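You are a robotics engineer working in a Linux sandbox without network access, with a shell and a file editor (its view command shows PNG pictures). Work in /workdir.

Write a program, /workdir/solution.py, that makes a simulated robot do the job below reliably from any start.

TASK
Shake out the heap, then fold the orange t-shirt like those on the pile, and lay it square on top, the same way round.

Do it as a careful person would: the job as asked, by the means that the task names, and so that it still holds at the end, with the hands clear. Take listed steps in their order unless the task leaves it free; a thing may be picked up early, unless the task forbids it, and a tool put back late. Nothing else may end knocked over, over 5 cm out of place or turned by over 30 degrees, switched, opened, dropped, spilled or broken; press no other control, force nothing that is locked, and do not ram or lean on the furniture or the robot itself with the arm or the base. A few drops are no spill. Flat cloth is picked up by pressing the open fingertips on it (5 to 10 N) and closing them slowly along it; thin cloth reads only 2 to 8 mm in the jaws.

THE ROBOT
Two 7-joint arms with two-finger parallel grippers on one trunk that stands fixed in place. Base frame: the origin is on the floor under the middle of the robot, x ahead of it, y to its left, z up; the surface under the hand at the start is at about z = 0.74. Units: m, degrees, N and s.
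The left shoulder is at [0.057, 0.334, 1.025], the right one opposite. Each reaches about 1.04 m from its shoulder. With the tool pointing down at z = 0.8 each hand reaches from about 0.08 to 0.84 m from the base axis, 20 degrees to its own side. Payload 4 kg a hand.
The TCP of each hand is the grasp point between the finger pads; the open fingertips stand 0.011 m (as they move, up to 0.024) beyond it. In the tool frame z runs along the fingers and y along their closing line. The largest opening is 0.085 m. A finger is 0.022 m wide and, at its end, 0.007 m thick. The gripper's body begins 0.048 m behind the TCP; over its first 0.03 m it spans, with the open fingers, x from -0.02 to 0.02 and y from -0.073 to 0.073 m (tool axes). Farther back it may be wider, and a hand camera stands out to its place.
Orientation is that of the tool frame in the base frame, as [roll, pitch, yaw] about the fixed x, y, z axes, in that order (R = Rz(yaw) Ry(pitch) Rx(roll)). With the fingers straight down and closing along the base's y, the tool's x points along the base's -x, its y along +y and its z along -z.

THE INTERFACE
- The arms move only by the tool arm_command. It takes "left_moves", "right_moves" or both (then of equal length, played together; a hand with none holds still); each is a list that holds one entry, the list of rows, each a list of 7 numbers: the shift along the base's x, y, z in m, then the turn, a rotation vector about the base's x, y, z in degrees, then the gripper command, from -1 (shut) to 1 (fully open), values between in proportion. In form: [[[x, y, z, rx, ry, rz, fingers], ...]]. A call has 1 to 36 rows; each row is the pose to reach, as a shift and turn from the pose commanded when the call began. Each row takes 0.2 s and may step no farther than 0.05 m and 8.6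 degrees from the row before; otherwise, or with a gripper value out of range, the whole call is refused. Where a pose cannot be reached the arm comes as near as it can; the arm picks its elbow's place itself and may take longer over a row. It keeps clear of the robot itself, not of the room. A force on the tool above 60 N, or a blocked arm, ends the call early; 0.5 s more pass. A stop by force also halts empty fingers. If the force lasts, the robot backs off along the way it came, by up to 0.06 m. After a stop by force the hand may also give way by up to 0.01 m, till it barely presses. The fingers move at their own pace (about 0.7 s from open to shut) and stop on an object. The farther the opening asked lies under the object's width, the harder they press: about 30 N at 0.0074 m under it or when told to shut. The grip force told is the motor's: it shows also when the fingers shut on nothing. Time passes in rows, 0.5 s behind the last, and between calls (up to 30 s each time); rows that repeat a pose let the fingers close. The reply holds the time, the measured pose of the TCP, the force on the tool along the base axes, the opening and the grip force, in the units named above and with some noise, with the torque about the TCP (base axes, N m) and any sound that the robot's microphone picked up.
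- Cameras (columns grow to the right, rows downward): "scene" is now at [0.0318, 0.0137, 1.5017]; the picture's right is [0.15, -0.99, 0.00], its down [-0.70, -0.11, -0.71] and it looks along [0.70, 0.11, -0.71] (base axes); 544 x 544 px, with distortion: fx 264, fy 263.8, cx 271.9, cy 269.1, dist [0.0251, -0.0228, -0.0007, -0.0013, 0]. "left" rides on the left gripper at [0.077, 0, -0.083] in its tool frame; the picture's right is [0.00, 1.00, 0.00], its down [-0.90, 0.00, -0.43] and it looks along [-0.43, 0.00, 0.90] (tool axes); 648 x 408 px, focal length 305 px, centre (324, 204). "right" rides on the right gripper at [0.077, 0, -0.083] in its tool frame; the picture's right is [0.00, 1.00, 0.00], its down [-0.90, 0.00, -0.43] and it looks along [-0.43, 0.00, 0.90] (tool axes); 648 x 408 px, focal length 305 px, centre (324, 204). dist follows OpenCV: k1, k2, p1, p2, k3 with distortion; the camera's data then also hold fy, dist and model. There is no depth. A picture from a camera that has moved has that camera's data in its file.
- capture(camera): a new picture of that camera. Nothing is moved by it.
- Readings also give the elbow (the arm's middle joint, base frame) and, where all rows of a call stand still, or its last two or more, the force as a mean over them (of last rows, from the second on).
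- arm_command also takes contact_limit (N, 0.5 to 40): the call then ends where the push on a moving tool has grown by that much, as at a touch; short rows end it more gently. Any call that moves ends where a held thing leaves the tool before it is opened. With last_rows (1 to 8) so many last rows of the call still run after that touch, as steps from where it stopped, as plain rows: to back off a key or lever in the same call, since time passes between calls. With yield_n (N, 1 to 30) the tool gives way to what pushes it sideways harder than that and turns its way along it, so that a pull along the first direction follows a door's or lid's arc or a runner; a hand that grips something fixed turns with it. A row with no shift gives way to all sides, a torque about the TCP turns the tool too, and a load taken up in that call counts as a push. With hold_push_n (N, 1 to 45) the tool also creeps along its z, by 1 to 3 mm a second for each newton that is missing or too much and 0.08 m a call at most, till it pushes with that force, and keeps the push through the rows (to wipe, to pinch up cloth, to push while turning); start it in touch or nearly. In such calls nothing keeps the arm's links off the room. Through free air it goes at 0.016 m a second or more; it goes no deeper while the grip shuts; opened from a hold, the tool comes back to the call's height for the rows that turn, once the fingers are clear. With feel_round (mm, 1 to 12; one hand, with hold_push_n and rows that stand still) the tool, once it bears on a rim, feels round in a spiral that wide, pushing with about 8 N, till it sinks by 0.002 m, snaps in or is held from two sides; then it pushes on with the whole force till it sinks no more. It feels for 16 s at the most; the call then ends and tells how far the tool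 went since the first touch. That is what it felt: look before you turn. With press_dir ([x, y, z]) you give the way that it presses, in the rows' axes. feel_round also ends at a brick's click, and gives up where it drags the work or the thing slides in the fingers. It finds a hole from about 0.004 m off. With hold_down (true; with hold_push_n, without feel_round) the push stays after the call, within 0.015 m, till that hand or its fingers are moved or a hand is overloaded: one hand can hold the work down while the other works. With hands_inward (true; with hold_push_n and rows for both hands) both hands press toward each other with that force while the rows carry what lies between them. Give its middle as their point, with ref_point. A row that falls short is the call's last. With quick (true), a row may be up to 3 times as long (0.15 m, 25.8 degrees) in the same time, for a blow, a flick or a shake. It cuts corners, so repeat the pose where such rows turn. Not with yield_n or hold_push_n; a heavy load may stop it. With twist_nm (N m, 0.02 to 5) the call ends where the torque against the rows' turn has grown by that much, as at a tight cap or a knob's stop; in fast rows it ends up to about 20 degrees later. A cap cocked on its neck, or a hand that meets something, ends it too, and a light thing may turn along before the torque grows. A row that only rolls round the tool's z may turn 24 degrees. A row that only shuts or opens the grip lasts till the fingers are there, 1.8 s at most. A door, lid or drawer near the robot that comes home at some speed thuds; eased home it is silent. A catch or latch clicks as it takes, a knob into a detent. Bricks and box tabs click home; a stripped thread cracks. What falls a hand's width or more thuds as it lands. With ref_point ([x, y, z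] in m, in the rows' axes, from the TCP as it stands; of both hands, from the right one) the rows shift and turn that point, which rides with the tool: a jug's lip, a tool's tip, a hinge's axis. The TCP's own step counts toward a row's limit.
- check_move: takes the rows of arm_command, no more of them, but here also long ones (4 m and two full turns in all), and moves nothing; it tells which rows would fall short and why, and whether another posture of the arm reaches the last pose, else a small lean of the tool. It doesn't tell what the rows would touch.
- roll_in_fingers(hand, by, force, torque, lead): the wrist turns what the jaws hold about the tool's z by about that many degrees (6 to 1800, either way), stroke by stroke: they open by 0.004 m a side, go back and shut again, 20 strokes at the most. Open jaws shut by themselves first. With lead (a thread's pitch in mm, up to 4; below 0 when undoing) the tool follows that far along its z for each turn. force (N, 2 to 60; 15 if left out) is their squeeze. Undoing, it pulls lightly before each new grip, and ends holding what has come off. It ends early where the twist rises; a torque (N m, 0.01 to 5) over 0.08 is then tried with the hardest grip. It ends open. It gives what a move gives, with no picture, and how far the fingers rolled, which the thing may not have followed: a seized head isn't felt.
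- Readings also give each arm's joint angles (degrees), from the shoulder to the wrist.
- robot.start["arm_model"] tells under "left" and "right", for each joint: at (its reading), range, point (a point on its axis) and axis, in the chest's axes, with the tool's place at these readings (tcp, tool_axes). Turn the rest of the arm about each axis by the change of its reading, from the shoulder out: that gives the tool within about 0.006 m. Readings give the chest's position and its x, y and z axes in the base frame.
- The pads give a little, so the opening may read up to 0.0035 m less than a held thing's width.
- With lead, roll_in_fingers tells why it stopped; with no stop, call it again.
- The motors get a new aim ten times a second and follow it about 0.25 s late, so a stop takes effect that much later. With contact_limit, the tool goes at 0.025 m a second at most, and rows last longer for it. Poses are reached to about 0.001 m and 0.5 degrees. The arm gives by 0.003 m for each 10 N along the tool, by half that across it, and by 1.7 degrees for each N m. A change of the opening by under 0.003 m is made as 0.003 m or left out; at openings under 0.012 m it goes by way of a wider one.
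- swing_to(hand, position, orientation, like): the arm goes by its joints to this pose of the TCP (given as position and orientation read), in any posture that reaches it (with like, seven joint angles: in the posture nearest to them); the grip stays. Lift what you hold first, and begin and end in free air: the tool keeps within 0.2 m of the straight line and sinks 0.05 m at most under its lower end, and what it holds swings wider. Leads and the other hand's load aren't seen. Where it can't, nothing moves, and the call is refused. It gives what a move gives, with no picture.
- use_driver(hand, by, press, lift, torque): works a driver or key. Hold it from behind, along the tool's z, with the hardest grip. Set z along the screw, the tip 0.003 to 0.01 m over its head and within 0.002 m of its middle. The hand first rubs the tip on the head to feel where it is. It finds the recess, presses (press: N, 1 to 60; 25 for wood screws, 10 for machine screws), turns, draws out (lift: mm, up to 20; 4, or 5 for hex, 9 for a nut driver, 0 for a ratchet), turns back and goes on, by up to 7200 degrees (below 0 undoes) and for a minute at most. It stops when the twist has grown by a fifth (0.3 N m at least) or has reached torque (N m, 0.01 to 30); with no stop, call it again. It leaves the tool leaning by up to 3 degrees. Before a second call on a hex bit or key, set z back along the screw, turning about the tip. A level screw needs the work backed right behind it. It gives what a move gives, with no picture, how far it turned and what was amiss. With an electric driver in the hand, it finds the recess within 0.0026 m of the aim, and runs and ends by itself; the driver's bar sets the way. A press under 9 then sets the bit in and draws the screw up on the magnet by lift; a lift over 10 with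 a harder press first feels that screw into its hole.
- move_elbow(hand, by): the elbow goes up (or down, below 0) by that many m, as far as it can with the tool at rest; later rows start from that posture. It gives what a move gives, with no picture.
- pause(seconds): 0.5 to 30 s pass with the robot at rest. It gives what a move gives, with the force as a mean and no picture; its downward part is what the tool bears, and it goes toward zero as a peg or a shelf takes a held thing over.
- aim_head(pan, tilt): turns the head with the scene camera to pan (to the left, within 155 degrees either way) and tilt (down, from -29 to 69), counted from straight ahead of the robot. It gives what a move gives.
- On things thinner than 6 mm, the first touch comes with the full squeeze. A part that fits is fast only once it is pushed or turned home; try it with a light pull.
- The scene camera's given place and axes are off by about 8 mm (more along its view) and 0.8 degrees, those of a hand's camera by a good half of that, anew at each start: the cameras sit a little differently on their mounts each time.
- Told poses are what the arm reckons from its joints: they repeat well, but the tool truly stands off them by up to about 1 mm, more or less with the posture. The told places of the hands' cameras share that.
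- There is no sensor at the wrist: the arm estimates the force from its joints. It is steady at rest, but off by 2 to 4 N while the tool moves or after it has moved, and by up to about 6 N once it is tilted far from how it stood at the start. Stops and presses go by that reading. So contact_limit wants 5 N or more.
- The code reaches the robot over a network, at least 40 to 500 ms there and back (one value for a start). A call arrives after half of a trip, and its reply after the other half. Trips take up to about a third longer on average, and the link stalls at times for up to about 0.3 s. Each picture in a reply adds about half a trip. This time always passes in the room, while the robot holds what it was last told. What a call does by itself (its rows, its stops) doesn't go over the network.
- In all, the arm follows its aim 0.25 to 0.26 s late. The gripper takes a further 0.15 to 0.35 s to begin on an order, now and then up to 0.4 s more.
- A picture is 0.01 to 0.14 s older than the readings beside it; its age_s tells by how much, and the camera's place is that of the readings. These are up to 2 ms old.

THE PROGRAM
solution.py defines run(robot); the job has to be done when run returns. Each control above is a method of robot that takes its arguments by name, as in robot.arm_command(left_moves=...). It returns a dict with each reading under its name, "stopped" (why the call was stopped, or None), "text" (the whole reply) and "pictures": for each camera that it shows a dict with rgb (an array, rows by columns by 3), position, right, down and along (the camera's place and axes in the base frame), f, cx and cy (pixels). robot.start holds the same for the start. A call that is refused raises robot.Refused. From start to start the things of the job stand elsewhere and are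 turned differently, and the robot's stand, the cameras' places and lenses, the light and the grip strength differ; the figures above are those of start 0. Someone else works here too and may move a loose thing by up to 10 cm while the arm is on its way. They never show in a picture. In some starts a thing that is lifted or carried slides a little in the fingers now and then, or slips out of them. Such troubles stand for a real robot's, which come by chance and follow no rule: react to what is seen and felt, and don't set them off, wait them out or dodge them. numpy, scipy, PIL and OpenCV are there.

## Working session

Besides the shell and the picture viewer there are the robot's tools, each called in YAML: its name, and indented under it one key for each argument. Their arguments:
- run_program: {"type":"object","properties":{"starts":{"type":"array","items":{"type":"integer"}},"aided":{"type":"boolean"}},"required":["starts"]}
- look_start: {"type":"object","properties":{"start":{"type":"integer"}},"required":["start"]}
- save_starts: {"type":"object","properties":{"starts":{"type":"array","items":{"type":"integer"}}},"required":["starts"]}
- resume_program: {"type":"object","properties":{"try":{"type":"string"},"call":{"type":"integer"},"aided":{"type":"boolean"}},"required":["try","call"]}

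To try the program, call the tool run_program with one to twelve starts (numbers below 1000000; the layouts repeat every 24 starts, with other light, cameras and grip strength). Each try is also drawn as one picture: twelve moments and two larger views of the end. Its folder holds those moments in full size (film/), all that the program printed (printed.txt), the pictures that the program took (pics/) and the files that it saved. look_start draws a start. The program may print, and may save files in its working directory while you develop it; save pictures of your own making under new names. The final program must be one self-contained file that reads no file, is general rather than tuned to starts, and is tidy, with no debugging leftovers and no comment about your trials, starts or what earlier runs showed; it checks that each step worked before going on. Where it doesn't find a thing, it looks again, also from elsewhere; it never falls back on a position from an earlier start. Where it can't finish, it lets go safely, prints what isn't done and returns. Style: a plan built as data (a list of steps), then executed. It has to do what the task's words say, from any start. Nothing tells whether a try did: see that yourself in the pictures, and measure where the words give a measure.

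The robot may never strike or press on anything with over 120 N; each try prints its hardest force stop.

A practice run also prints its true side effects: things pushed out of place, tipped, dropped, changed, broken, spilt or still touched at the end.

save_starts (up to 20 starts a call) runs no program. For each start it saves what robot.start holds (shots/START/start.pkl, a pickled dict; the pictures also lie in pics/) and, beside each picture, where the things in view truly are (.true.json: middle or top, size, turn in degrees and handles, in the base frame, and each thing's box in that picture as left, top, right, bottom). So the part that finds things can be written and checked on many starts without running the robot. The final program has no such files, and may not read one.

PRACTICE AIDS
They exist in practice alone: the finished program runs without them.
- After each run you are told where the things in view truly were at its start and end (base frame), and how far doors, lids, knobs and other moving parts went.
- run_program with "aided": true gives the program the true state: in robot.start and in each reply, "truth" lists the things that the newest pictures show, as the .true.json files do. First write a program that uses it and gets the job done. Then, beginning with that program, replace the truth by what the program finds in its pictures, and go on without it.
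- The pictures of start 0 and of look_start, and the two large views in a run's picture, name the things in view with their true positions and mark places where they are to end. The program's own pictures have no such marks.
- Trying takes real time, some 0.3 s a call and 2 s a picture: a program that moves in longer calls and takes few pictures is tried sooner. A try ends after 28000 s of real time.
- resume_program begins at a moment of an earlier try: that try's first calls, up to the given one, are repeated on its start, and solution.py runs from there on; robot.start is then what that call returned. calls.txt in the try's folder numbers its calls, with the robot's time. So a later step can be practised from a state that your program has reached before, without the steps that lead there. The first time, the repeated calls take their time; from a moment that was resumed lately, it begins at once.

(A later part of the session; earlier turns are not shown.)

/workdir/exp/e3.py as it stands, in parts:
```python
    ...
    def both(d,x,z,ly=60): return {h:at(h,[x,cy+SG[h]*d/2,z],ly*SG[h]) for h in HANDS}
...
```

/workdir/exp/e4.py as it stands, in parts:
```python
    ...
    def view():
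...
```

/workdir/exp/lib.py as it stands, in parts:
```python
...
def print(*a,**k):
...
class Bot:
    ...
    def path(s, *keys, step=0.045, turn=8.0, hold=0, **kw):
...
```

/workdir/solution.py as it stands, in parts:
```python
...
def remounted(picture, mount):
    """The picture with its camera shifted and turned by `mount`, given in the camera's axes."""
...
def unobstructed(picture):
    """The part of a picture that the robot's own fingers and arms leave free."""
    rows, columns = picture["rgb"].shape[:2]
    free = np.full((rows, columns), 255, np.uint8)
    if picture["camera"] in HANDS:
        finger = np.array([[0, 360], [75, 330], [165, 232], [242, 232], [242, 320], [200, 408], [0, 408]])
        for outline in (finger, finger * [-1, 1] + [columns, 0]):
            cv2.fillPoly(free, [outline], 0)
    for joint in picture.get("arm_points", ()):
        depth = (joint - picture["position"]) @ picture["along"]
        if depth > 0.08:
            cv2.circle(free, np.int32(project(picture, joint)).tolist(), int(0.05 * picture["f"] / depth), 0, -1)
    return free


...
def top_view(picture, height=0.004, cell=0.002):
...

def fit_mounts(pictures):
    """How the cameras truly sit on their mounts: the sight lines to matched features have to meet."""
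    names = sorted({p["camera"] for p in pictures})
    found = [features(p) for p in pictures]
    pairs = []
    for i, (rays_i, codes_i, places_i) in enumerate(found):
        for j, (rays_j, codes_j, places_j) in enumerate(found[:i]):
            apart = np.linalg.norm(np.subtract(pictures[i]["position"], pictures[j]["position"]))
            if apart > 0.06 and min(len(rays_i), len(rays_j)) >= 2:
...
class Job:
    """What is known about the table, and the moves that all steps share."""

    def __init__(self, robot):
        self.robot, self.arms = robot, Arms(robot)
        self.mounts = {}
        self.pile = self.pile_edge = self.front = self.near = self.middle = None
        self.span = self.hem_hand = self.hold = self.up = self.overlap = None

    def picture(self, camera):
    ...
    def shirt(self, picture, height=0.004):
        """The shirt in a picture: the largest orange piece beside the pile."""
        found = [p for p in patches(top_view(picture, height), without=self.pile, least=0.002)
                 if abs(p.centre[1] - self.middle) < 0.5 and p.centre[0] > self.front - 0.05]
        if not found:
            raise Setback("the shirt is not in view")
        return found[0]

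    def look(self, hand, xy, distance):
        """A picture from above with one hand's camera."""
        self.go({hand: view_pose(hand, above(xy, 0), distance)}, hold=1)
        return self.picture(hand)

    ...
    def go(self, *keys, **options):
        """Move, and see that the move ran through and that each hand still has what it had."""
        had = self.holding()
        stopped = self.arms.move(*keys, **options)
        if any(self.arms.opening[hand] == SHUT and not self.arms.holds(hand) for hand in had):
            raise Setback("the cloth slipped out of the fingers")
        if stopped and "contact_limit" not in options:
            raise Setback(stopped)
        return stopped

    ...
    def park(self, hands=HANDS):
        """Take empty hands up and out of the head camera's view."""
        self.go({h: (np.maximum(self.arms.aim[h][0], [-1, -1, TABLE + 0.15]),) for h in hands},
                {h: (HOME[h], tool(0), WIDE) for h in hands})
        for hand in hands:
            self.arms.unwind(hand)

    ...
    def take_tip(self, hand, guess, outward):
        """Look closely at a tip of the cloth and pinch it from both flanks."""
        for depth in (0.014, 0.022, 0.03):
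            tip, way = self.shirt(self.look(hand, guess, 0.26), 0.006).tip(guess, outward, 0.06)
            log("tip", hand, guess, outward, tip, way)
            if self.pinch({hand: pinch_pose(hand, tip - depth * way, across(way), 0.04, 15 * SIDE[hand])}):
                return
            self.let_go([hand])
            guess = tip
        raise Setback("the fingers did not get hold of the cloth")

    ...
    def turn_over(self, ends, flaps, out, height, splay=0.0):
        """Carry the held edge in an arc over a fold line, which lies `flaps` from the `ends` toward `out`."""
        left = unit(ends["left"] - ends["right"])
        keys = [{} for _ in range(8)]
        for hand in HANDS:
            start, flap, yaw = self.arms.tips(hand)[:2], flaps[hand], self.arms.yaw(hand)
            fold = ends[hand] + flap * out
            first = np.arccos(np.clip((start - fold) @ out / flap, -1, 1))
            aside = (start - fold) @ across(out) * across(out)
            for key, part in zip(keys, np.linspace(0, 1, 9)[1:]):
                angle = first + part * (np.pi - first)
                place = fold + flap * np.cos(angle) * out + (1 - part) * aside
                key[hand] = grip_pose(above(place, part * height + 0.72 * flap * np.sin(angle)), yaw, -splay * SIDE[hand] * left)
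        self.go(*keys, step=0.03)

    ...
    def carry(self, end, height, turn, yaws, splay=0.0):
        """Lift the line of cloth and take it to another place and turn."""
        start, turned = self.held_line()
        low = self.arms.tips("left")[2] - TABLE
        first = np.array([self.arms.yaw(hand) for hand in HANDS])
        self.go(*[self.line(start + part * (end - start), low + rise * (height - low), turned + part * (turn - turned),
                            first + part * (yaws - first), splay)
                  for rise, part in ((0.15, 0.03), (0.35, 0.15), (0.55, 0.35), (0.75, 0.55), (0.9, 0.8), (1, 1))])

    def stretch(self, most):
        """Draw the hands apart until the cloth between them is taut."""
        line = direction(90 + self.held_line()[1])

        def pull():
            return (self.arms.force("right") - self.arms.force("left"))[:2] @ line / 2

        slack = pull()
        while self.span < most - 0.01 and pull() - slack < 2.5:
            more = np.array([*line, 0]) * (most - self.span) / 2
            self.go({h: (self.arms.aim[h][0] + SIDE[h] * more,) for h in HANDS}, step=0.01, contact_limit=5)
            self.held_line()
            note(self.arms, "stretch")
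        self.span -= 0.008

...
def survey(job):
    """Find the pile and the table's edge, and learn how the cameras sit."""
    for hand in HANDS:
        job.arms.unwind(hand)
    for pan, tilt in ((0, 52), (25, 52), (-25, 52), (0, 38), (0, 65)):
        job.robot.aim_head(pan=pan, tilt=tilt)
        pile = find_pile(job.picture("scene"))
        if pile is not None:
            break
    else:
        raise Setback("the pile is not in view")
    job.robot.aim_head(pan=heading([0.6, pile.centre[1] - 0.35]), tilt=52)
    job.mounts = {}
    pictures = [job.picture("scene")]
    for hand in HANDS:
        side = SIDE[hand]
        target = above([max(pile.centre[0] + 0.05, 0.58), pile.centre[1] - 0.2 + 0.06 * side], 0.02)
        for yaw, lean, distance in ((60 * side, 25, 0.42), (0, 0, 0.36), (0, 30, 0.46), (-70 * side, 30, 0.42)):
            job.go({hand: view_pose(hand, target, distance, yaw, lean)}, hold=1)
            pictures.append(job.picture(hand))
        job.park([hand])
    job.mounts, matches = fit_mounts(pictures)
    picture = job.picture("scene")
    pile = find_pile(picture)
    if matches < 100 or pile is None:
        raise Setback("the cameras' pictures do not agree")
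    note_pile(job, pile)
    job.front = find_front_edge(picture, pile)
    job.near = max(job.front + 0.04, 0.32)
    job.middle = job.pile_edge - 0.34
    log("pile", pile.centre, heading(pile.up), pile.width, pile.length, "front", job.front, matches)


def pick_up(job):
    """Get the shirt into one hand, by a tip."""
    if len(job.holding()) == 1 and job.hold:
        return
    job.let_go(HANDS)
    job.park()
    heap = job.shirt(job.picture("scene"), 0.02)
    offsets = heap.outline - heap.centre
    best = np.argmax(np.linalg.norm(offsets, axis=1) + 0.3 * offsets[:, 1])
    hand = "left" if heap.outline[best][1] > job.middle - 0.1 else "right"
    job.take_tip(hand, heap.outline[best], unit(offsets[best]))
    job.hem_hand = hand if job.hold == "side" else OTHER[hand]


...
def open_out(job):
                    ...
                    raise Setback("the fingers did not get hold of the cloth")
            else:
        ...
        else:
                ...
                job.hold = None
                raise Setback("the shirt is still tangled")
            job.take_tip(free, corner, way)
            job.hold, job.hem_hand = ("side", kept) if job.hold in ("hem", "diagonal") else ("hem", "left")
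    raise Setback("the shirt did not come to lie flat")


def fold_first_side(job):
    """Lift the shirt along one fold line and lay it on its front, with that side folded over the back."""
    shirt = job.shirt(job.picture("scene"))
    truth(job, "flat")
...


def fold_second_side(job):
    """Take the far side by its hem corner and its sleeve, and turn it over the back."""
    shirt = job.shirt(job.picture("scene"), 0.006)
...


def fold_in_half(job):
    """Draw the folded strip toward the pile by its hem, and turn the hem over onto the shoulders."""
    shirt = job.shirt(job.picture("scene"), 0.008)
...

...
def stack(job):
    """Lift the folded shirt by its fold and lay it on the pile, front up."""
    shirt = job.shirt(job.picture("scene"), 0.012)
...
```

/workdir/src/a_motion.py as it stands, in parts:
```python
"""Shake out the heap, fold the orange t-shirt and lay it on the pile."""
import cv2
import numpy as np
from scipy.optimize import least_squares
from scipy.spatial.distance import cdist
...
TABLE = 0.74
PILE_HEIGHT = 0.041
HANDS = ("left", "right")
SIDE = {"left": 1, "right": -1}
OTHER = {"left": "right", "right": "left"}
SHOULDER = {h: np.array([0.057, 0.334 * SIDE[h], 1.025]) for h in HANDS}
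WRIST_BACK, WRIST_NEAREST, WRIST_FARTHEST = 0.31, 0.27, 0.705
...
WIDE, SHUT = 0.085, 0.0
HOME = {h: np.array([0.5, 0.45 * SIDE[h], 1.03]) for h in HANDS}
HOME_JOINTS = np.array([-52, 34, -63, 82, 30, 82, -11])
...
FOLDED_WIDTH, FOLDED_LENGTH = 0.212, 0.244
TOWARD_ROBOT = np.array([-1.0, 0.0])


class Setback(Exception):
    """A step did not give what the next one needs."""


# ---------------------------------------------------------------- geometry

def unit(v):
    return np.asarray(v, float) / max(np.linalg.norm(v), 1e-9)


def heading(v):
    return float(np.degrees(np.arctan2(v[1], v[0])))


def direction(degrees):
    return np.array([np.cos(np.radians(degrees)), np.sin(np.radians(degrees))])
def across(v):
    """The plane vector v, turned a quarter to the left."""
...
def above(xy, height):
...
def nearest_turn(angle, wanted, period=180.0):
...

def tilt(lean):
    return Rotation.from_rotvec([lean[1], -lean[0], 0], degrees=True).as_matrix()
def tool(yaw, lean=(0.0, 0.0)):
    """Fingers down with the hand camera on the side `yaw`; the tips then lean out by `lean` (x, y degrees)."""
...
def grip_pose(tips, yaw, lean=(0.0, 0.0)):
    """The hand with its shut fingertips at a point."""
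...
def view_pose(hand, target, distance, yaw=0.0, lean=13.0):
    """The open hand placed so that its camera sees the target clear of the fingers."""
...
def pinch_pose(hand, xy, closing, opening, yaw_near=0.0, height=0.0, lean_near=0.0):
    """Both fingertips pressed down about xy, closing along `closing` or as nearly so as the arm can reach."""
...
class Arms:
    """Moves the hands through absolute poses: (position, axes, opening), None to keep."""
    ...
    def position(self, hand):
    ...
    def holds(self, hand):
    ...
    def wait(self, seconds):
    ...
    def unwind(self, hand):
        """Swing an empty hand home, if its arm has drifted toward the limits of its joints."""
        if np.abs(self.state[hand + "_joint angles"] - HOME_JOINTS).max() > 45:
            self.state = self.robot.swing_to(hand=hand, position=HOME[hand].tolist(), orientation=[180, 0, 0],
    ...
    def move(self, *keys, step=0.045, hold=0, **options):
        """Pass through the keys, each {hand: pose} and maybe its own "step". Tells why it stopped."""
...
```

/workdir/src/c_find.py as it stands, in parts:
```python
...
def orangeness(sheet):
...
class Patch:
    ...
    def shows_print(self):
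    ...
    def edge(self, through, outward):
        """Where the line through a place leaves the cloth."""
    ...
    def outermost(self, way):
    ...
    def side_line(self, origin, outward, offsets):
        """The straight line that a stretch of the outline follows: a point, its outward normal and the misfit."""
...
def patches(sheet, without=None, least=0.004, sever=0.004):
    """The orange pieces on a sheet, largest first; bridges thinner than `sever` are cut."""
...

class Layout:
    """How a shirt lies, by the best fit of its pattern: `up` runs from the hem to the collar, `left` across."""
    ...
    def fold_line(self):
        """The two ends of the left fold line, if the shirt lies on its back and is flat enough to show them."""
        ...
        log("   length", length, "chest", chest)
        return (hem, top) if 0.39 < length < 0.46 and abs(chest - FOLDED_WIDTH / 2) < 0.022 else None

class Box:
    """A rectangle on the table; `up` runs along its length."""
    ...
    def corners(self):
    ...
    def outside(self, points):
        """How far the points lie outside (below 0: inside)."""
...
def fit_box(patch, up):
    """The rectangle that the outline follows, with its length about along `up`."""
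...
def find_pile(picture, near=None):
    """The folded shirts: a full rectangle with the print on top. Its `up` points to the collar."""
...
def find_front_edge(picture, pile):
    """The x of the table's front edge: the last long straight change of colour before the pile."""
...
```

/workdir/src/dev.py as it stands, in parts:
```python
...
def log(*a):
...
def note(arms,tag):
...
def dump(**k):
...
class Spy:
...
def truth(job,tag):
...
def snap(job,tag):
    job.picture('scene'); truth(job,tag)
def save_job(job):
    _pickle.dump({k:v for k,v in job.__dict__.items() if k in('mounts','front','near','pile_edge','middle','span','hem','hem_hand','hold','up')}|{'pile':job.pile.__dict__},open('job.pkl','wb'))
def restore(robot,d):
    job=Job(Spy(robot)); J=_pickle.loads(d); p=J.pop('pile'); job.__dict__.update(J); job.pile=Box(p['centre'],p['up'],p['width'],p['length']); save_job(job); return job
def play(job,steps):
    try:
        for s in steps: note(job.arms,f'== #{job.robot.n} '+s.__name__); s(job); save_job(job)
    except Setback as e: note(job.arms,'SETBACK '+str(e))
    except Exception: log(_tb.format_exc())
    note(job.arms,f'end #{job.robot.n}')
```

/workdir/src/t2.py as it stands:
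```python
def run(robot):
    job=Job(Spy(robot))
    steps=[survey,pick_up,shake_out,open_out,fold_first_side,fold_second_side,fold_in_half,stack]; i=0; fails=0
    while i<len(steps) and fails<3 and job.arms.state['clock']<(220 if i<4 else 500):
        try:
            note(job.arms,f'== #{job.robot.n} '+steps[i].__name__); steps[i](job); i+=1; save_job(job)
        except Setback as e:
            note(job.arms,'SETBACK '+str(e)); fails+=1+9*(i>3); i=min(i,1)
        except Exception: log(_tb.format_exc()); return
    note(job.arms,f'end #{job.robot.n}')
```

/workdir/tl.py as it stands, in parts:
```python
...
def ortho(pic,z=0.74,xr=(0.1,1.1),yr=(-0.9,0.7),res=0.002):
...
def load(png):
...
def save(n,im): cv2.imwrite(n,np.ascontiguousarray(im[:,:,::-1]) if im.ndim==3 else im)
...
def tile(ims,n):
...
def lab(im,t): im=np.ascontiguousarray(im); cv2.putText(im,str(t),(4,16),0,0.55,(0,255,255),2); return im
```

```bash
cd /workdir; ls src/old; grep -n "class FarSide" -A42 runs/014_start23/solution.py 2>/dev/null || grep -rn "class FarSide" -A42 src/old | cut -d- -f3- | head -60; grep -E "^(flat|second|strip|half|packet)" runs/014_start23/log.txt runs/015_start8/log.txt; python vw.py '014_start23' flat,fold1,laid2,fold2,pulled,fold3 3 0.0014
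```

```text
a_motion.py
b_vision.py
c_find.py
d_pattern.py
dev.py
e_job.py
f_steps.py
t1.py
t2.py
t3.py
t9.py
399:class FarSide:
400-    """The landmarks of a spread shirt's far side, if it lies with its hem toward one hand."""
401-
402-    def __init__(self, shirt, hem_hand="left"):
403-        self.shirt, sense = shirt, SIDE[hem_hand]
404-        self.corner = shirt.outermost([1, 1.2 * sense])
405-        beyond = shirt.outline[sense * (self.corner - shirt.outline)[:, 1] > 0.12]
406-        self.sleeve = beyond[np.argmax(beyond @ [1, 0.25 * sense])] if len(beyond) else self.corner
407-        self.up = unit(shirt.walk(self.corner, 0.2, -sense) - self.corner)
408-        self.out = unit(self.corner - shirt.walk(self.corner, 0.16, sense))
409-        self.hem_fold = shirt.walk(self.corner, FLAP, sense)
410-        self.shoulder = shirt.walk(self.sleeve, SLEEVE_TOP, -sense)
411-        self.top_fold = shirt.walk(self.sleeve, SLEEVE_TOP + FLAP, -sense)
412-        self.reach = (self.sleeve - self.corner) @ np.array([self.up, sense * across(self.up)]).T
413-        self.found = 0.27 < self.reach[0] < 0.42 and 0.04 < self.reach[1] < 0.2 and abs(self.up @ self.out) < 0.5
414-
415-
416-class Box:
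417-    """A rectangle on the table; `up` runs along its length."""
418-
419-    def __init__(self, centre, up, width, length):
420-        self.centre, self.up, self.left = np.asarray(centre, float), up, across(up)
421-        self.width, self.length = width, length
422-
423-    def at(self, up, left):
424-        return self.centre + up * self.up + left * self.left
425-
426-    def corners(self):
427-        return np.array([self.at(a * self.length / 2, b * self.width / 2) for a in (1, -1) for b in (1, -1)])
428-
429-    def outside(self, points):
430-        """How far the points lie outside (below 0: inside)."""
431-        offset = points - self.centre
432-        return np.maximum(np.abs(offset @ self.up) - self.length / 2, np.abs(offset @ self.left) - self.width / 2)
433-
434-
435-def fit_box(patch, up):
436-    """The rectangle that the outline follows, with its length about along `up`."""
437-    angle = nearest_turn(cv2.minAreaRect(np.float32(patch.outline))[2], heading(up), 90.0)
438-    sides = [np.ptp(np.percentile(patch.points @ direction(angle + a), [1, 99])) for a in (90, 0)]
439-
440-    def box(v):
441-        return Box(v[:2], direction(np.degrees(v[2])), v[3], v[4])
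runs/014_start23/log.txt:flat {'left': array([ 0.532, -0.008]), 'right': array([ 0.579, -0.444])} [ 0.54  -0.456] [ 0.461 -0.336] 0.4385
runs/014_start23/log.txt:second [0.2924 0.    ] 2.4622 True [0.3082 0.0922] {'left': array([ 0.578 , -0.0239]), 'right': array([ 0.6429, -0.2968])} [np.float64(0.2843915156543164), np.float64(0.3374744631334281)]
runs/014_start23/log.txt:strip [ 0.4078 -0.2351] -89.7097 0.2104 0.4591 {'left': array([ 0.3266, -0.004 ]), 'right': array([ 0.4866, -0.006 ])} {'left': np.float64(0.4500043572579083), 'right': np.float64(0.45750426098541935)} 0.0032
runs/014_start23/log.txt:half {'left': array([ 0.3277, -0.214 ]), 'right': array([ 0.4878, -0.2336])} -0.0061 {'left': np.float64(0.20421109579262328), 'right': np.float64(0.19129752245070436)} {'left': array([ 0.3276, -0.1964]), 'right': array([ 0.4875, -0.1827])}
runs/014_start23/log.txt:packet [ 0.4137 -0.108 ] -91.3197 0.2204 0.2450 0.0731 {'left': np.float64(0.1194062344170719), 'right': np.float64(0.13323976808569396)} pile [0.3913 0.2221] -7.9374 0.2045 0.2308
runs/015_start8/log.txt:packet [0.4383 0.0629] 87.7770 0.2125 0.2309 {'left': array([ 0.5139, -0.054 ]), 'right': array([ 0.354 , -0.0467])} pile [0.5135 0.3742] 13.6185 0.1970 0.2291
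```

View /workdir/view/a.png

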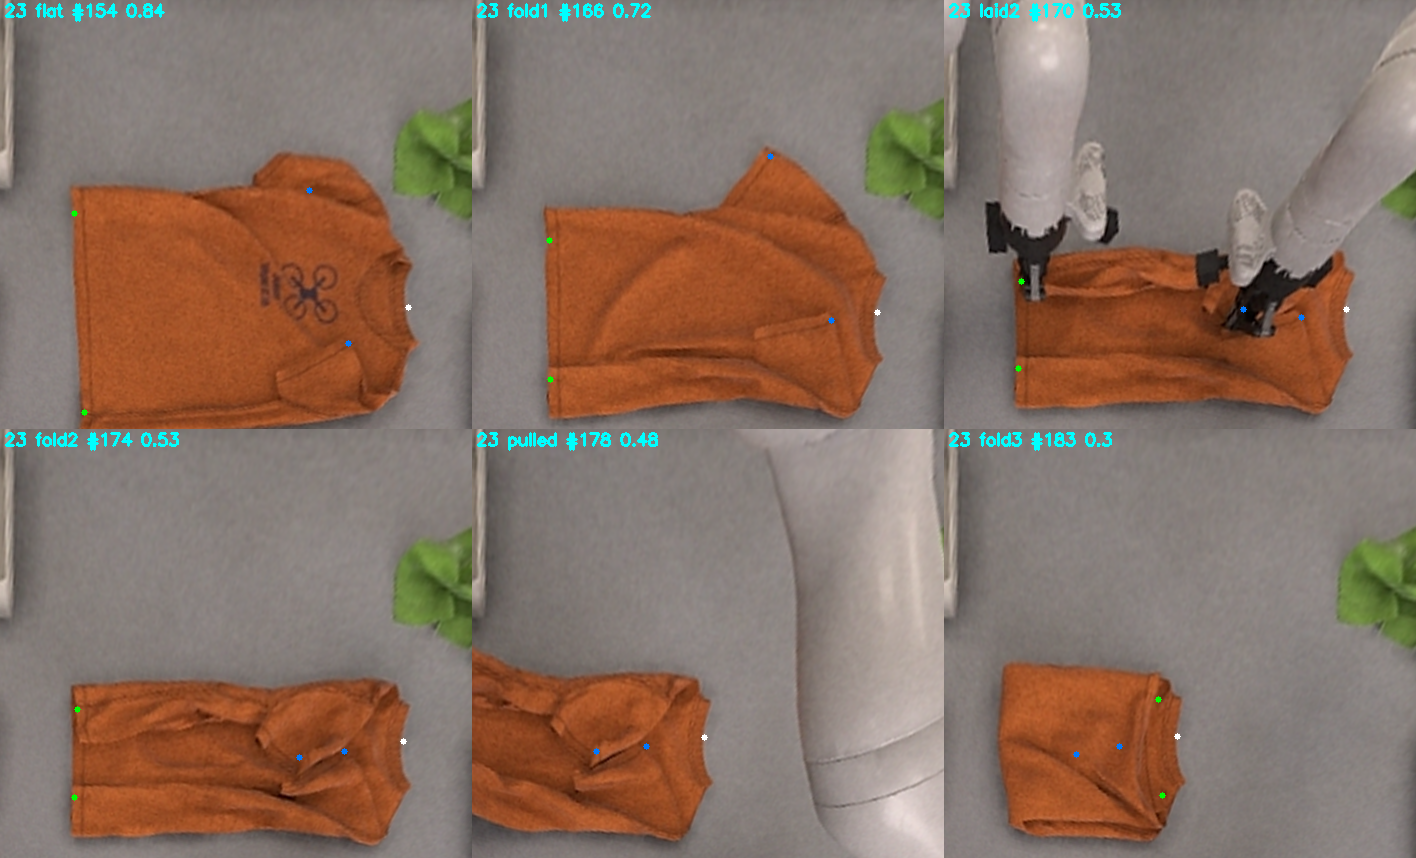

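```bash
cd /workdir; mkdir -p src/old2; cp src/*.py src/old2/; python - <<'P'
import re
p='src/a_motion.py'; s=open(p).read()
s=s.replace('''import cv2
import numpy as np
''','''from collections import namedtuple

import cv2
import numpy as np
''')
s=s.replace('''TOWARD_ROBOT = np.array([-1.0, 0.0])


class Setback(Exception):
    """A step did not give what the next one needs."""
''','''TOWARD_ROBOT = np.array([-1.0, 0.0])

# A way to hold the shirt up: which corners, how far apart at most, how deep it hangs, how far it is
# drawn on after it has come down, how much the fingers lean inward, and where the collar points then.
Hold = namedtuple("Hold", "corners span drop drag splay collar")
BY_TIPS = Hold(None, 0.45, 0.38, 0.06, 25, 90)
BY_HEM = Hold(((-1, -1), (-1, 1)), 0.32, 0.43, 0.075, 15, 0)
BY_SIDE = Hold(((-1, 1), (0.5, 1)), 0.39, 0.5, 0.035, 15, -90)
BY_CREASE = Hold(None, 0.44, 0.37, 0.04, 0, -90)


class Setback(Exception):
    """A step did not give what the next one needs."""


class Tangle(Setback):
    """The shirt has to be shaken out anew."""
''')
s=s.replace('''def tilt(lean):''','''def line_turn(left, right):
    """How far the line between two hands is turned from lying side by side."""
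    return nearest_turn(heading(left - right) - 90, 0, 360)


def tilt(lean):''')
s=s.replace('''        if np.abs(self.state[hand + "_joint angles"] - HOME_JOINTS).max() > 45:''','''        if np.abs(self.state[hand + "_joint angles"] - HOME_JOINTS).max() > 45:''')
open(p,'w').write(s)

p='src/c_find.py'; s=open(p).read()
s=s.replace('''0.39 < length < 0.46 and abs(chest - FOLDED_WIDTH / 2) < 0.022''','''0.425 < length < 0.49 and abs(chest - FOLDED_WIDTH / 2) < 0.03''')
s=s.replace('''class Layout:''','''def other_cloth(picture):
    """The places where something lies that has neither the table's colour nor the shirt's."""
    sheet = top_view(picture, 0.01, 0.004)
    colour = cv2.GaussianBlur(sheet.rgb.astype(np.float32), (0, 0), 1.0)
    colour /= colour.sum(axis=2, keepdims=True) + 10
    orange = cv2.dilate(np.uint8(orangeness(sheet) > 0.3), np.ones((5, 5))) > 0
    table = np.median(colour[sheet.seen & ~orange], axis=0)
    odd = (np.linalg.norm(colour - table, axis=2) > 0.12) & sheet.seen & ~orange
    return sheet.places[cv2.morphologyEx(np.uint8(odd), cv2.MORPH_OPEN, np.ones((3, 3))) > 0][:, :2]


class Layout:''')
open(p,'w').write(s)
P
cat > src/e_job.py <<'P'

# ----------------------------------------------------------------- handling

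class Job:
    """What is known about the table, and the moves that all steps share."""

    def __init__(self, robot):
        self.robot, self.arms = robot, Arms(robot)
        self.mounts = {}
        self.pile = self.pile_edge = self.front = self.near = self.middle = self.others = None
        self.span = self.twists = self.crease = None
        self.up = direction(BY_TIPS.collar)

    def picture(self, camera):
        picture = dict(self.robot.capture(camera=camera)["pictures"][camera], camera=camera)
        if camera == "scene":
            picture["arm_points"] = []
            for hand in HANDS:
                tcp, back = self.arms.position(hand), -self.arms.axes(hand)[:, 2]
                joints = [tcp + 0.06 * back, tcp + WRIST_BACK * back, self.arms.state[hand + "_elbow"], SHOULDER[hand]]
                picture["arm_points"] += [p for a, b in zip(joints, joints[1:]) for p in np.linspace(a, b, 12)]
        return remounted(picture, self.mounts.get(camera, np.zeros(6)))

    def look(self, hand, xy, distance):
        """A picture from above with one hand's camera."""
        self.go({hand: view_pose(hand, above(xy, 0), distance)}, hold=1)
        return self.picture(hand)

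    def shirt(self, height, picture=None):
        """The shirt, taken to lie that high: the largest orange piece beside the pile."""
        found = [p for p in patches(top_view(picture or self.picture("scene"), height), without=self.pile, least=0.002)
                 if abs(p.centre[1] - self.middle) < 0.5 and p.centre[0] > self.front - 0.05]
        if not found:
            raise Setback("the shirt is not in view")
        return found[0]

    def clear_at(self, places):
        """Whether the fingers can pinch there without catching other cloth."""
        return not len(self.others) or cdist(places, self.others).min() > 0.028

    def lane(self, x):
        return np.array([x, self.middle])

    def holding(self):
        return [hand for hand in HANDS if self.arms.holds(hand)]

    def go(self, *keys, **options):
        """Move, and see that the move ran through and that each hand still has what it had."""
        had = self.holding()
        stopped = self.arms.move(*keys, **options)
        if any(self.arms.opening[hand] == SHUT and not self.arms.holds(hand) for hand in had):
            raise Tangle("the cloth slipped out of the fingers")
        if stopped and "contact_limit" not in options:
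            raise Setback(stopped)
        return stopped

    def shifted(self, hands, shift, opening=None):
        return {hand: (self.arms.aim[hand][0] + shift, None, opening) for hand in hands}

    def raised(self, hands, height):
        return {hand: (np.maximum(self.arms.aim[hand][0], [-1, -1, TABLE + height]),) for hand in hands}

    def park(self, hands=HANDS):
        """Take empty hands up and out of the head camera's view."""
        self.go(self.raised(hands, 0.15), {h: (HOME[h], tool(0), WIDE) for h in hands})
        for hand in hands:
            self.arms.unwind(hand)

    def release(self):
        """Put down whatever the hands hold, and take them clear."""
        held = self.holding()
        if held and self.arms.tips(held[0])[2] > TABLE + 0.06:
            shift = above(self.lane(self.near + 0.15), 0.05) - np.mean([self.arms.tips(h) for h in held], axis=0)
            self.arms.move(self.shifted(held, shift * [1, 1, 0]), self.shifted(held, shift))
        self.arms.move(self.shifted(HANDS, [0, 0, 0.003], 0.05))
        self.arms.move(self.raised(HANDS, 0.15))
        for hand in HANDS:
            self.arms.unwind(hand)
        self.park()

    def pinch(self, poses):
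        """Press the open fingertips on the cloth, close them and see that each hand got hold."""
        def lifted(height, opening=None):
            return {h: (p + [0, 0, height], axes, gap if opening is None else opening)
                    for h, (p, axes, gap) in poses.items()}

        self.go(lifted(0.08), lifted(0.02), dict(lifted(0.0), step=0.008))
        note(self.arms, "down")
        self.go(lifted(0.002, SHUT))
        note(self.arms, "closed")
        if not all(self.arms.holds(hand) for hand in poses):
            raise Setback("the fingers did not get hold of the cloth")

    def take_tip(self, hand, guess, outward):
        """Look closely at a tip of the cloth and pinch it from both flanks."""
        tip, way = self.shirt(0.006, self.look(hand, guess, 0.26)).tip(guess, outward, 0.06)
        log("tip", hand, guess, outward, tip, way)
        self.pinch({hand: pinch_pose(hand, tip - 0.014 * way, across(way), 0.04, 15 * SIDE[hand])})

    def take_line(self, places, closings, opening, height=0.0, lean=0.0):
        """Pinch at two places, left hand first, with the wrists set so that they can come side by side."""
        if not self.clear_at(places):
            raise Tangle("other cloth lies where the shirt has to be taken")
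        self.pinch({h: pinch_pose(h, place, closing, opening, line_turn(*places) / 2 - 30 * SIDE[h], height, lean * SIDE[h])
                    for h, place, closing in zip(HANDS, places, closings)})

    def held_line(self):
        """The middle and the turn of the line between the hands; notes its length and how the wrists stand to it."""
        left, right = (self.arms.tips(hand)[:2] for hand in HANDS)
        turn = line_turn(left, right)
        self.span = float(np.linalg.norm(left - right))
        self.twists = [self.arms.yaw(hand) - turn for hand in HANDS]
        return (left + right) / 2, turn

    def line(self, middle, height, turn, splay):
        """Both hands holding their line of cloth: side by side, or turned from there to the left."""
        left = direction(90 + turn)
        return {h: grip_pose(above(middle + SIDE[h] * self.span / 2 * left, height), twist + turn, -splay * SIDE[h] * left)
                for h, twist in zip(HANDS, self.twists)}

    def carry(self, end, height, turn, splay, slack=0.0):
        """Lift the line of cloth and take it to another place and turn."""
        start, turned = self.held_line()
        self.span -= slack
        low = self.arms.tips("left")[2] - TABLE
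        self.go(*[self.line(start + part * (end - start), low + rise * (height - low), turned + part * (turn - turned), splay)
                  for rise, part in ((0.15, 0.03), (0.35, 0.15), (0.55, 0.35), (0.75, 0.55), (0.9, 0.8), (1, 1))])

    def shake(self, hands):
        strokes = [self.shifted(hands, [0, 0, z]) for z in (-0.09, -0.09, 0, 0) * 2]
        self.go(*strokes, step=0.1, quick=True)

    def stretch(self, most):
        """Draw the hands apart until the cloth between them is taut."""
        if self.span < most - 0.004:
            apart = {h: (self.arms.aim[h][0] + [0, SIDE[h] * (most - self.span) / 2, 0],) for h in HANDS}
            taut = self.go(apart, step=0.01, contact_limit=5)
            self.span = self.arms.tips("left")[1] - self.arms.tips("right")[1] - (0.01 if taut else 0)
            note(self.arms, f"stretch {self.span:.3f}")

    def lay(self, hold):
        """Shake the hanging shirt and pull it taut; lower it while drawing it over the table, and let go."""
        def at(x, height):
            return self.line(self.lane(self.near + x), height, 0, hold.splay)

        self.up = direction(hold.collar)
        self.shake(HANDS)
        self.stretch(hold.span)
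        snap(self, "hang")
        self.go(at(hold.drop + hold.drag - 0.025, hold.drop + 0.06), hold=2)
        self.go(*[at(part * hold.drop + hold.drag, part * hold.drop + 0.02) for part in (0.8, 0.45, 0.08)],
                at(0, 0.006 + 0.0002 * hold.splay), step=0.035)
        self.set_down(TOWARD_ROBOT)

    def set_down(self, way, rim=0.028):
        """Release an edge that was just laid down, brush the rim that was in the jaws flat along `way`, and go clear."""
        self.go(self.shifted(HANDS, [0, 0, 0], 0.024))
        self.go(self.shifted(HANDS, [*(rim + 0.008) * way, 0]), self.shifted(HANDS, [*(rim + 0.03) * way, 0.04]), step=0.015)
        self.park()

    def turn_over(self, ends, flaps, out, height, splay=0.0):
        """Carry the held edge in an arc over a fold line, which lies `flaps` from the `ends` toward `out`."""
        left = unit(ends[0] - ends[1])
        keys = [{} for _ in range(8)]
        for hand, end, flap in zip(HANDS, ends, flaps):
            start, yaw = self.arms.tips(hand)[:2], self.arms.yaw(hand)
            fold = end + flap * out
            first = np.arccos(np.clip((start - fold) @ out / flap, -1, 1))
            aside = (start - fold) @ across(out) * across(out)
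            for key, part in zip(keys, np.linspace(0, 1, 9)[1:]):
                angle = first + part * (np.pi - first)
                place = fold + flap * np.cos(angle) * out + (1 - part) * aside
                key[hand] = grip_pose(above(place, part * height + 0.72 * flap * np.sin(angle)), yaw, -splay * SIDE[hand] * left)
        self.go(*keys, step=0.03)
P
cat > src/f_steps.py <<'P'

# -------------------------------------------------------------------- steps

def require(condition, trouble, kind=Setback):
    if not condition:
        raise kind(trouble)


def note_pile(job, pile):
    job.pile = pile
    job.pile_edge = pile.corners()[:, 1].min()


def survey(job):
    """Find the pile and the table's edge, and learn how the cameras sit."""
    for hand in HANDS:
        job.arms.unwind(hand)
    for pan, tilt in ((0, 52), (25, 52), (-25, 52), (0, 38), (0, 65)):
        job.robot.aim_head(pan=pan, tilt=tilt)
        pile = find_pile(job.picture("scene"))
        if pile is not None:
            break
    require(pile is not None, "the pile is not in view")
    job.robot.aim_head(pan=heading([0.6, pile.centre[1] - 0.35]), tilt=52)
    job.mounts = {}
    pictures = [job.picture("scene")]
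    for hand in HANDS:
        side = SIDE[hand]
        target = above([max(pile.centre[0] + 0.05, 0.58), pile.centre[1] - 0.2 + 0.06 * side], 0.02)
        for yaw, lean, distance in ((60 * side, 25, 0.42), (0, 0, 0.36), (0, 30, 0.46), (-70 * side, 30, 0.42)):
            job.go({hand: view_pose(hand, target, distance, yaw, lean)}, hold=1)
            pictures.append(job.picture(hand))
        job.park([hand])
    job.mounts, matches = fit_mounts(pictures)
    picture = job.picture("scene")
    pile = find_pile(picture)
    require(matches >= 100 and pile is not None, "the cameras' pictures do not agree")
    note_pile(job, pile)
    job.others = other_cloth(picture)
    job.front = find_front_edge(picture, pile)
    job.near = max(job.front + 0.04, 0.27)
    job.middle = job.pile_edge - 0.325
    log("pile", pile.centre, heading(pile.up), pile.width, pile.length, "front", job.front, matches)


def pick_up(job):
    """Get the shirt into one hand, by a tip."""
    if job.holding():
        return
    heap = job.shirt(0.02)
    offsets = heap.outline - heap.centre
    best = np.argmax(np.linalg.norm(offsets, axis=1) + 0.3 * offsets[:, 1])
    job.take_tip("left" if heap.outline[best][1] > job.middle - 0.1 else "right", heap.outline[best], unit(offsets[best]))


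def shake_out(job):
    """Shake the shirt in one hand, trail it over the table, take its far tip in the other and shake it in both."""
    hand = job.holding()[0]
    side, free = SIDE[hand], OTHER[hand]
    x = max(job.front + 0.26, 0.5)
    start, end = (job.middle - 0.075, job.middle + 0.365) if hand == "left" else (job.middle + 0.18, job.middle - 0.28)
    if job.arms.opening[free] < WIDE:
        job.go(job.shifted([free], [0, 0.03 * SIDE[free], 0.03], WIDE))
        job.park([free])
    job.go(job.raised([hand], 0.2), {hand: grip_pose(above([x, start], 0.6), 30 * side)})
    job.shake([hand])
    job.arms.wait(0.8)
    job.go({hand: grip_pose(above([x, start + 0.72 * (end - start)], 0.28), 50 * side)},
           {hand: grip_pose(above([x, end], 0.24), 50 * side)}, step=0.035)
    tail = job.shirt(0.01)
    truth(job, "trail")
    offsets = tail.outline - [x, end]
    far = np.argmax(np.linalg.norm(offsets, axis=1) * (side * offsets[:, 1] < 0))
    job.take_tip(free, tail.outline[far], unit(offsets[far]))
    job.held_line()
    job.span, job.twists = min(job.span - 0.02, 0.43), (25, -25)
    job.go(job.raised(HANDS, 0.12), job.line(job.lane(job.near + 0.26), 0.6, 0, BY_TIPS.splay))
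    job.lay(BY_TIPS)


def open_out(job):
    """Lift the shirt by its corners and lay it out again, until it lies flat on its back."""
    for _ in range(5):
        shirt = job.shirt(0.005)
        truth(job, "laid")
        layout = Layout(shirt, job.up)
        side_free = layout.up @ [1, -1] > 0.3 and shirt.area > 0.1
        log("layout", heading(layout.up), shirt.area, layout.chest)
        job.crease = side_free and layout.fold_line()
        if job.crease and job.clear_at(job.crease):
            return
        hold = BY_SIDE if side_free else BY_HEM
        tips = [layout.corner(*corner) for corner in hold.corners]
        if abs(line_turn(tips[0][0], tips[1][0])) > 130:
            tips.reverse()
        log("tips", hold.collar, tips, np.linalg.norm(tips[0][0] - tips[1][0]))
        require(np.linalg.norm(tips[0][0] - tips[1][0]) > 0.22, "the shirt is still tangled", Tangle)
        budget(job)
        job.take_line([tip - 0.014 * way for tip, way in tips], [across(way) for _, way in tips], 0.04)
        job.carry(job.lane(job.near + 0.26), hold.drop + 0.11, 0, hold.splay, slack=0.01)
        job.lay(hold)
    raise Tangle("the shirt did not come to lie flat")


def fold_first_side(job):
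    """Lift the shirt along one fold line and lay it on its front, with that side folded over the back."""
    hem, top = job.crease
    up = unit(top - hem)
    job.take_line([hem + 0.016 * up, top - 0.016 * up], [across(up)] * 2, 0.035)
    job.carry(job.lane(job.near + 0.26), BY_CREASE.drop + 0.1, 0, BY_CREASE.splay)
    job.lay(BY_CREASE._replace(span=job.span + 0.015))


def fold_second_side(job):
    """Take the far side by its hem corner and its sleeve, and turn it over the back."""
    shirt = job.shirt(0.006)
    truth(job, "fold1")
    origin, inward, misfit = shirt.side_line(shirt.centre, TOWARD_ROBOT, np.linspace(-0.17, 0.17, 35))
    out, left = -inward, across(-inward)
    corner, sleeve = shirt.outermost(out + 1.2 * left), shirt.outermost(out + 0.1 * left)
    edges = [shirt.edge(corner - 0.018 * left, out), shirt.edge(sleeve + 0.02 * left, out)]
    reach = [(edge - origin) @ out for edge in edges]
    neck = shirt.neck(origin + FOLDED_WIDTH / 2 * out, -left)
    collar = (np.mean(neck, axis=0) - origin) @ out if neck else FOLDED_WIDTH / 2
    log("second", origin, heading(out), misfit, edges, reach, "collar", neck and collar, shirt.shows_print())
    require(misfit < 0.006 and abs(reach[0] - 0.285) < 0.035 and reach[1] > 0.3 and abs(collar - FOLDED_WIDTH / 2) < 0.03
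            and not shirt.shows_print(), "the first side is not folded as it should be")
    job.take_line([edge - 0.008 * out for edge in edges], [out] * 2, 0.04)
    width = np.clip(2 * collar, FOLDED_WIDTH - 0.008, FOLDED_WIDTH + 0.01)
    held = [job.arms.tips(hand)[:2] for hand in HANDS]
    flaps = [(tips - origin) @ out - width - 0.008 for tips in held]
    job.turn_over([tips - 2 * flap * out for tips, flap in zip(held, flaps)], flaps, out, 0.012)
    job.set_down(-out)


def fold_in_half(job):
    """Draw the folded strip toward the pile by its hem, and turn the hem over onto the shoulders."""
    shirt = job.shirt(0.008)
    truth(job, "fold2")
    strip = fit_box(shirt, job.up)
    up = job.up = strip.up
    log("strip", strip.centre, heading(up), strip.width, strip.length, np.abs(strip.outside(shirt.outline)).mean(), strip.outside(shirt.outline).max())
    require(abs(strip.width - FOLDED_WIDTH) < 0.025 and strip.length > 0.41, "the sides are not folded as they should be", Tangle)
    hem = [shirt.edge(strip.at(0, -0.08 * SIDE[h]), -up) for h in HANDS]
    lengths = [(shirt.edge(place, up) - place) @ up for place in hem]
    job.take_line([place + 0.006 * up for place in hem], [up] * 2, 0.036, 0.001, 15)
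    pull = job.pile_edge + 0.05 - max(job.arms.tips(h)[1] for h in HANDS)
    job.go(*[job.shifted(HANDS, [*(-part * pull * up), height]) for part, height in ((0.3, 0.09), (1, 0.16))], step=0.025)
    shirt = job.shirt(0.008)
    truth(job, "pulled")
    shoulders = [shirt.edge(place, up) @ up for place in hem]
    fold = np.mean(shoulders) - FOLDED_LENGTH + 0.018
    flaps = [length - 0.024 - (shoulder - fold) for length, shoulder in zip(lengths, shoulders)]
    log("half", lengths, shoulders, fold, flaps)
    job.turn_over([place + (fold + flap - place @ up) * up for place, flap in zip(hem, flaps)], flaps, -up, 0.018, 15)
    job.set_down(up, 0.024)


def stack(job):
    """Lift the folded shirt by its fold and lay it on the pile, front up."""
    note_pile(job, find_pile(job.picture("scene"), job.pile.centre) or job.pile)
    truth(job, "fold3")
    shirt = job.shirt(0.012)
    packet, pile = fit_box(shirt, job.up), job.pile
    log("packet", packet.centre, heading(packet.up), packet.width, packet.length, packet.outside(shirt.outline).max(), "pile", pile.centre, heading(pile.up), pile.width, pile.length)
    require(abs(packet.width - FOLDED_WIDTH) < 0.03 and abs(packet.length - FOLDED_LENGTH) < 0.035,
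            "the folded shirt is not the size of those on the pile", Tangle)
    fold = [shirt.edge(packet.at(0, -0.08 * SIDE[h]), -packet.up) for h in HANDS]
    job.take_line([place + 0.013 * packet.up for place in fold], [packet.up] * 2, 0.046, 0.002, 15)
    turn, hang = heading(pile.up), packet.length - 0.03
    job.carry(np.array([pile.centre[0], job.pile_edge - 0.1]), PILE_HEIGHT + hang + 0.06, turn, 15)

    def at(along, height):
        return job.line(pile.at(0.036 - FOLDED_LENGTH / 2 + along, 0), PILE_HEIGHT + height, turn, 15)

    job.go(at(hang + 0.015, hang + 0.045), hold=3)
    snap(job, "over")
    job.go(at(hang + 0.01, hang + 0.025), at(0.5 * hang, 0.62 * hang), at(0.1 * hang, 0.05), at(0, 0.02), step=0.025)
    job.set_down(-pile.up, 0.025)


def inspect(job):
    """See that the shirt lies square on the pile."""
    snap(job, "done")
    job.look("left", job.pile.centre, 0.4); truth(job, "close4")
    job.park(["left"])


# Each step with the one to go back to after a setback; after a tangle that is always pick_up.
PLAN = [
    (survey, survey),
    (pick_up, pick_up),
    (shake_out, pick_up),
    (open_out, open_out),
    (fold_first_side, open_out),
    (fold_second_side, open_out),
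    (fold_in_half, fold_in_half),
    (stack, stack),
    (inspect, inspect),
]
MOST_SETBACKS = 12


def run(robot):
    job = Job(Spy(robot))
    steps = [step for step, _ in PLAN]
    index, trouble = 0, None
    index, job = resumed(robot, steps, job)
    for _ in range(MOST_SETBACKS):
        try:
            if trouble and not (isinstance(trouble, Tangle) and len(job.holding()) == 1):
                job.release()
            while index < len(steps):
                note(job.arms, f"== #{job.robot.n} " + steps[index].__name__); budget(job, index)
                steps[index](job)
                save_job(job)
                index += 1
            note(job.arms, f"end #{job.robot.n}")
            return
        except (Setback, robot.Refused) as error:
            trouble = error
            note(job.arms, f"SETBACK #{job.robot.n} {error}")
            index = steps.index(pick_up if isinstance(trouble, Tangle) else PLAN[index][1])
    job.release()
    print(f"Not done: {', '.join(step.__name__.replace('_', ' ') for step in steps[index:])} ({trouble}).")
P
python - <<'P'
s=open('/workdir/src/dev.py').read()
s=s[:s.index('def save_job')]+'''def save_job(job):
    _pickle.dump({k:v for k,v in job.__dict__.items() if k in('mounts','front','near','pile_edge','middle','span','twists','up','crease','others')}|{'pile':job.pile.__dict__},open('job.pkl','wb'))
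def restore(robot,d):
    job=Job(Spy(robot)); J=_pickle.loads(d); p=J.pop('pile'); job.__dict__.update(J); job.pile=Box(p['centre'],p['up'],p['width'],p['length']); save_job(job); return job
class OutOfTime(Exception): pass
CAP=(260,420); RESUME=None
def budget(job,index=3):
    if job.arms.state['clock']>CAP[index>3]: raise OutOfTime()
def resumed(robot,steps,job):
    if RESUME is None: return 0,job
    job=restore(robot,RESUME[0]); exec(RESUME[2]); return steps.index(globals()[RESUME[1]]),job
_run=run
def run(robot):
    try: _run(robot)
    except OutOfTime: log('OUT OF TIME')
    except Exception: log(_tb.format_exc())
'''
open('/workdir/src/dev.py','w').write(s)
P
cat > src/res.sh <<'P'
#!/bin/bash
# res.sh run step "python statements using job"
cd /workdir/src; python - "$1" "$2" "$3" <<'Q'
import sys
d=open(f'/workdir/runs/{sys.argv[1]}/job.pkl','rb').read()
open('t9.py','w').write(f'RESUME=({d!r},{sys.argv[2]!r},{sys.argv[3]!r}); CAP=(1e9,1e9)\n')
Q
./mk.sh t9.py
P
: > src/t2.py; src/mk.sh t2.py; wc -l solution.py
cat > /tmp/v3.py <<'P'
import sys; sys.path.insert(0,'/workdir')
import ld
from ld import *
ims=[]
for d in sorted(glob.glob('/workdir/runs/014_*')+glob.glob('/workdir/runs/011_*')):
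    J=pickle.load(open(d+'/job.pkl','rb')); fs=sorted(glob.glob(d+'/pics/*_scene.png')); fs=[f for f in fs if '/000' not in f]
    p=dict(remounted(load(fs[2]),J['mounts']['scene']),camera='scene'); o=other_cloth(p)
    xr=(0.15,1.05); yr=(J['middle']-.55,J['middle']+.65); r=0.004; im=ortho(p,0.75,xr,yr,r)
    for q in o[::2]: cv2.circle(im,(int((yr[1]-q[1])/r),int((xr[1]-q[0])/r)),0,(255,0,255),-1)
    ims.append(lab(im,d.split('/')[-1]))
save('/workdir/view/a.png',tile(ims,6))
P
python /tmp/v3.py
```

```text
990 solution.py
```

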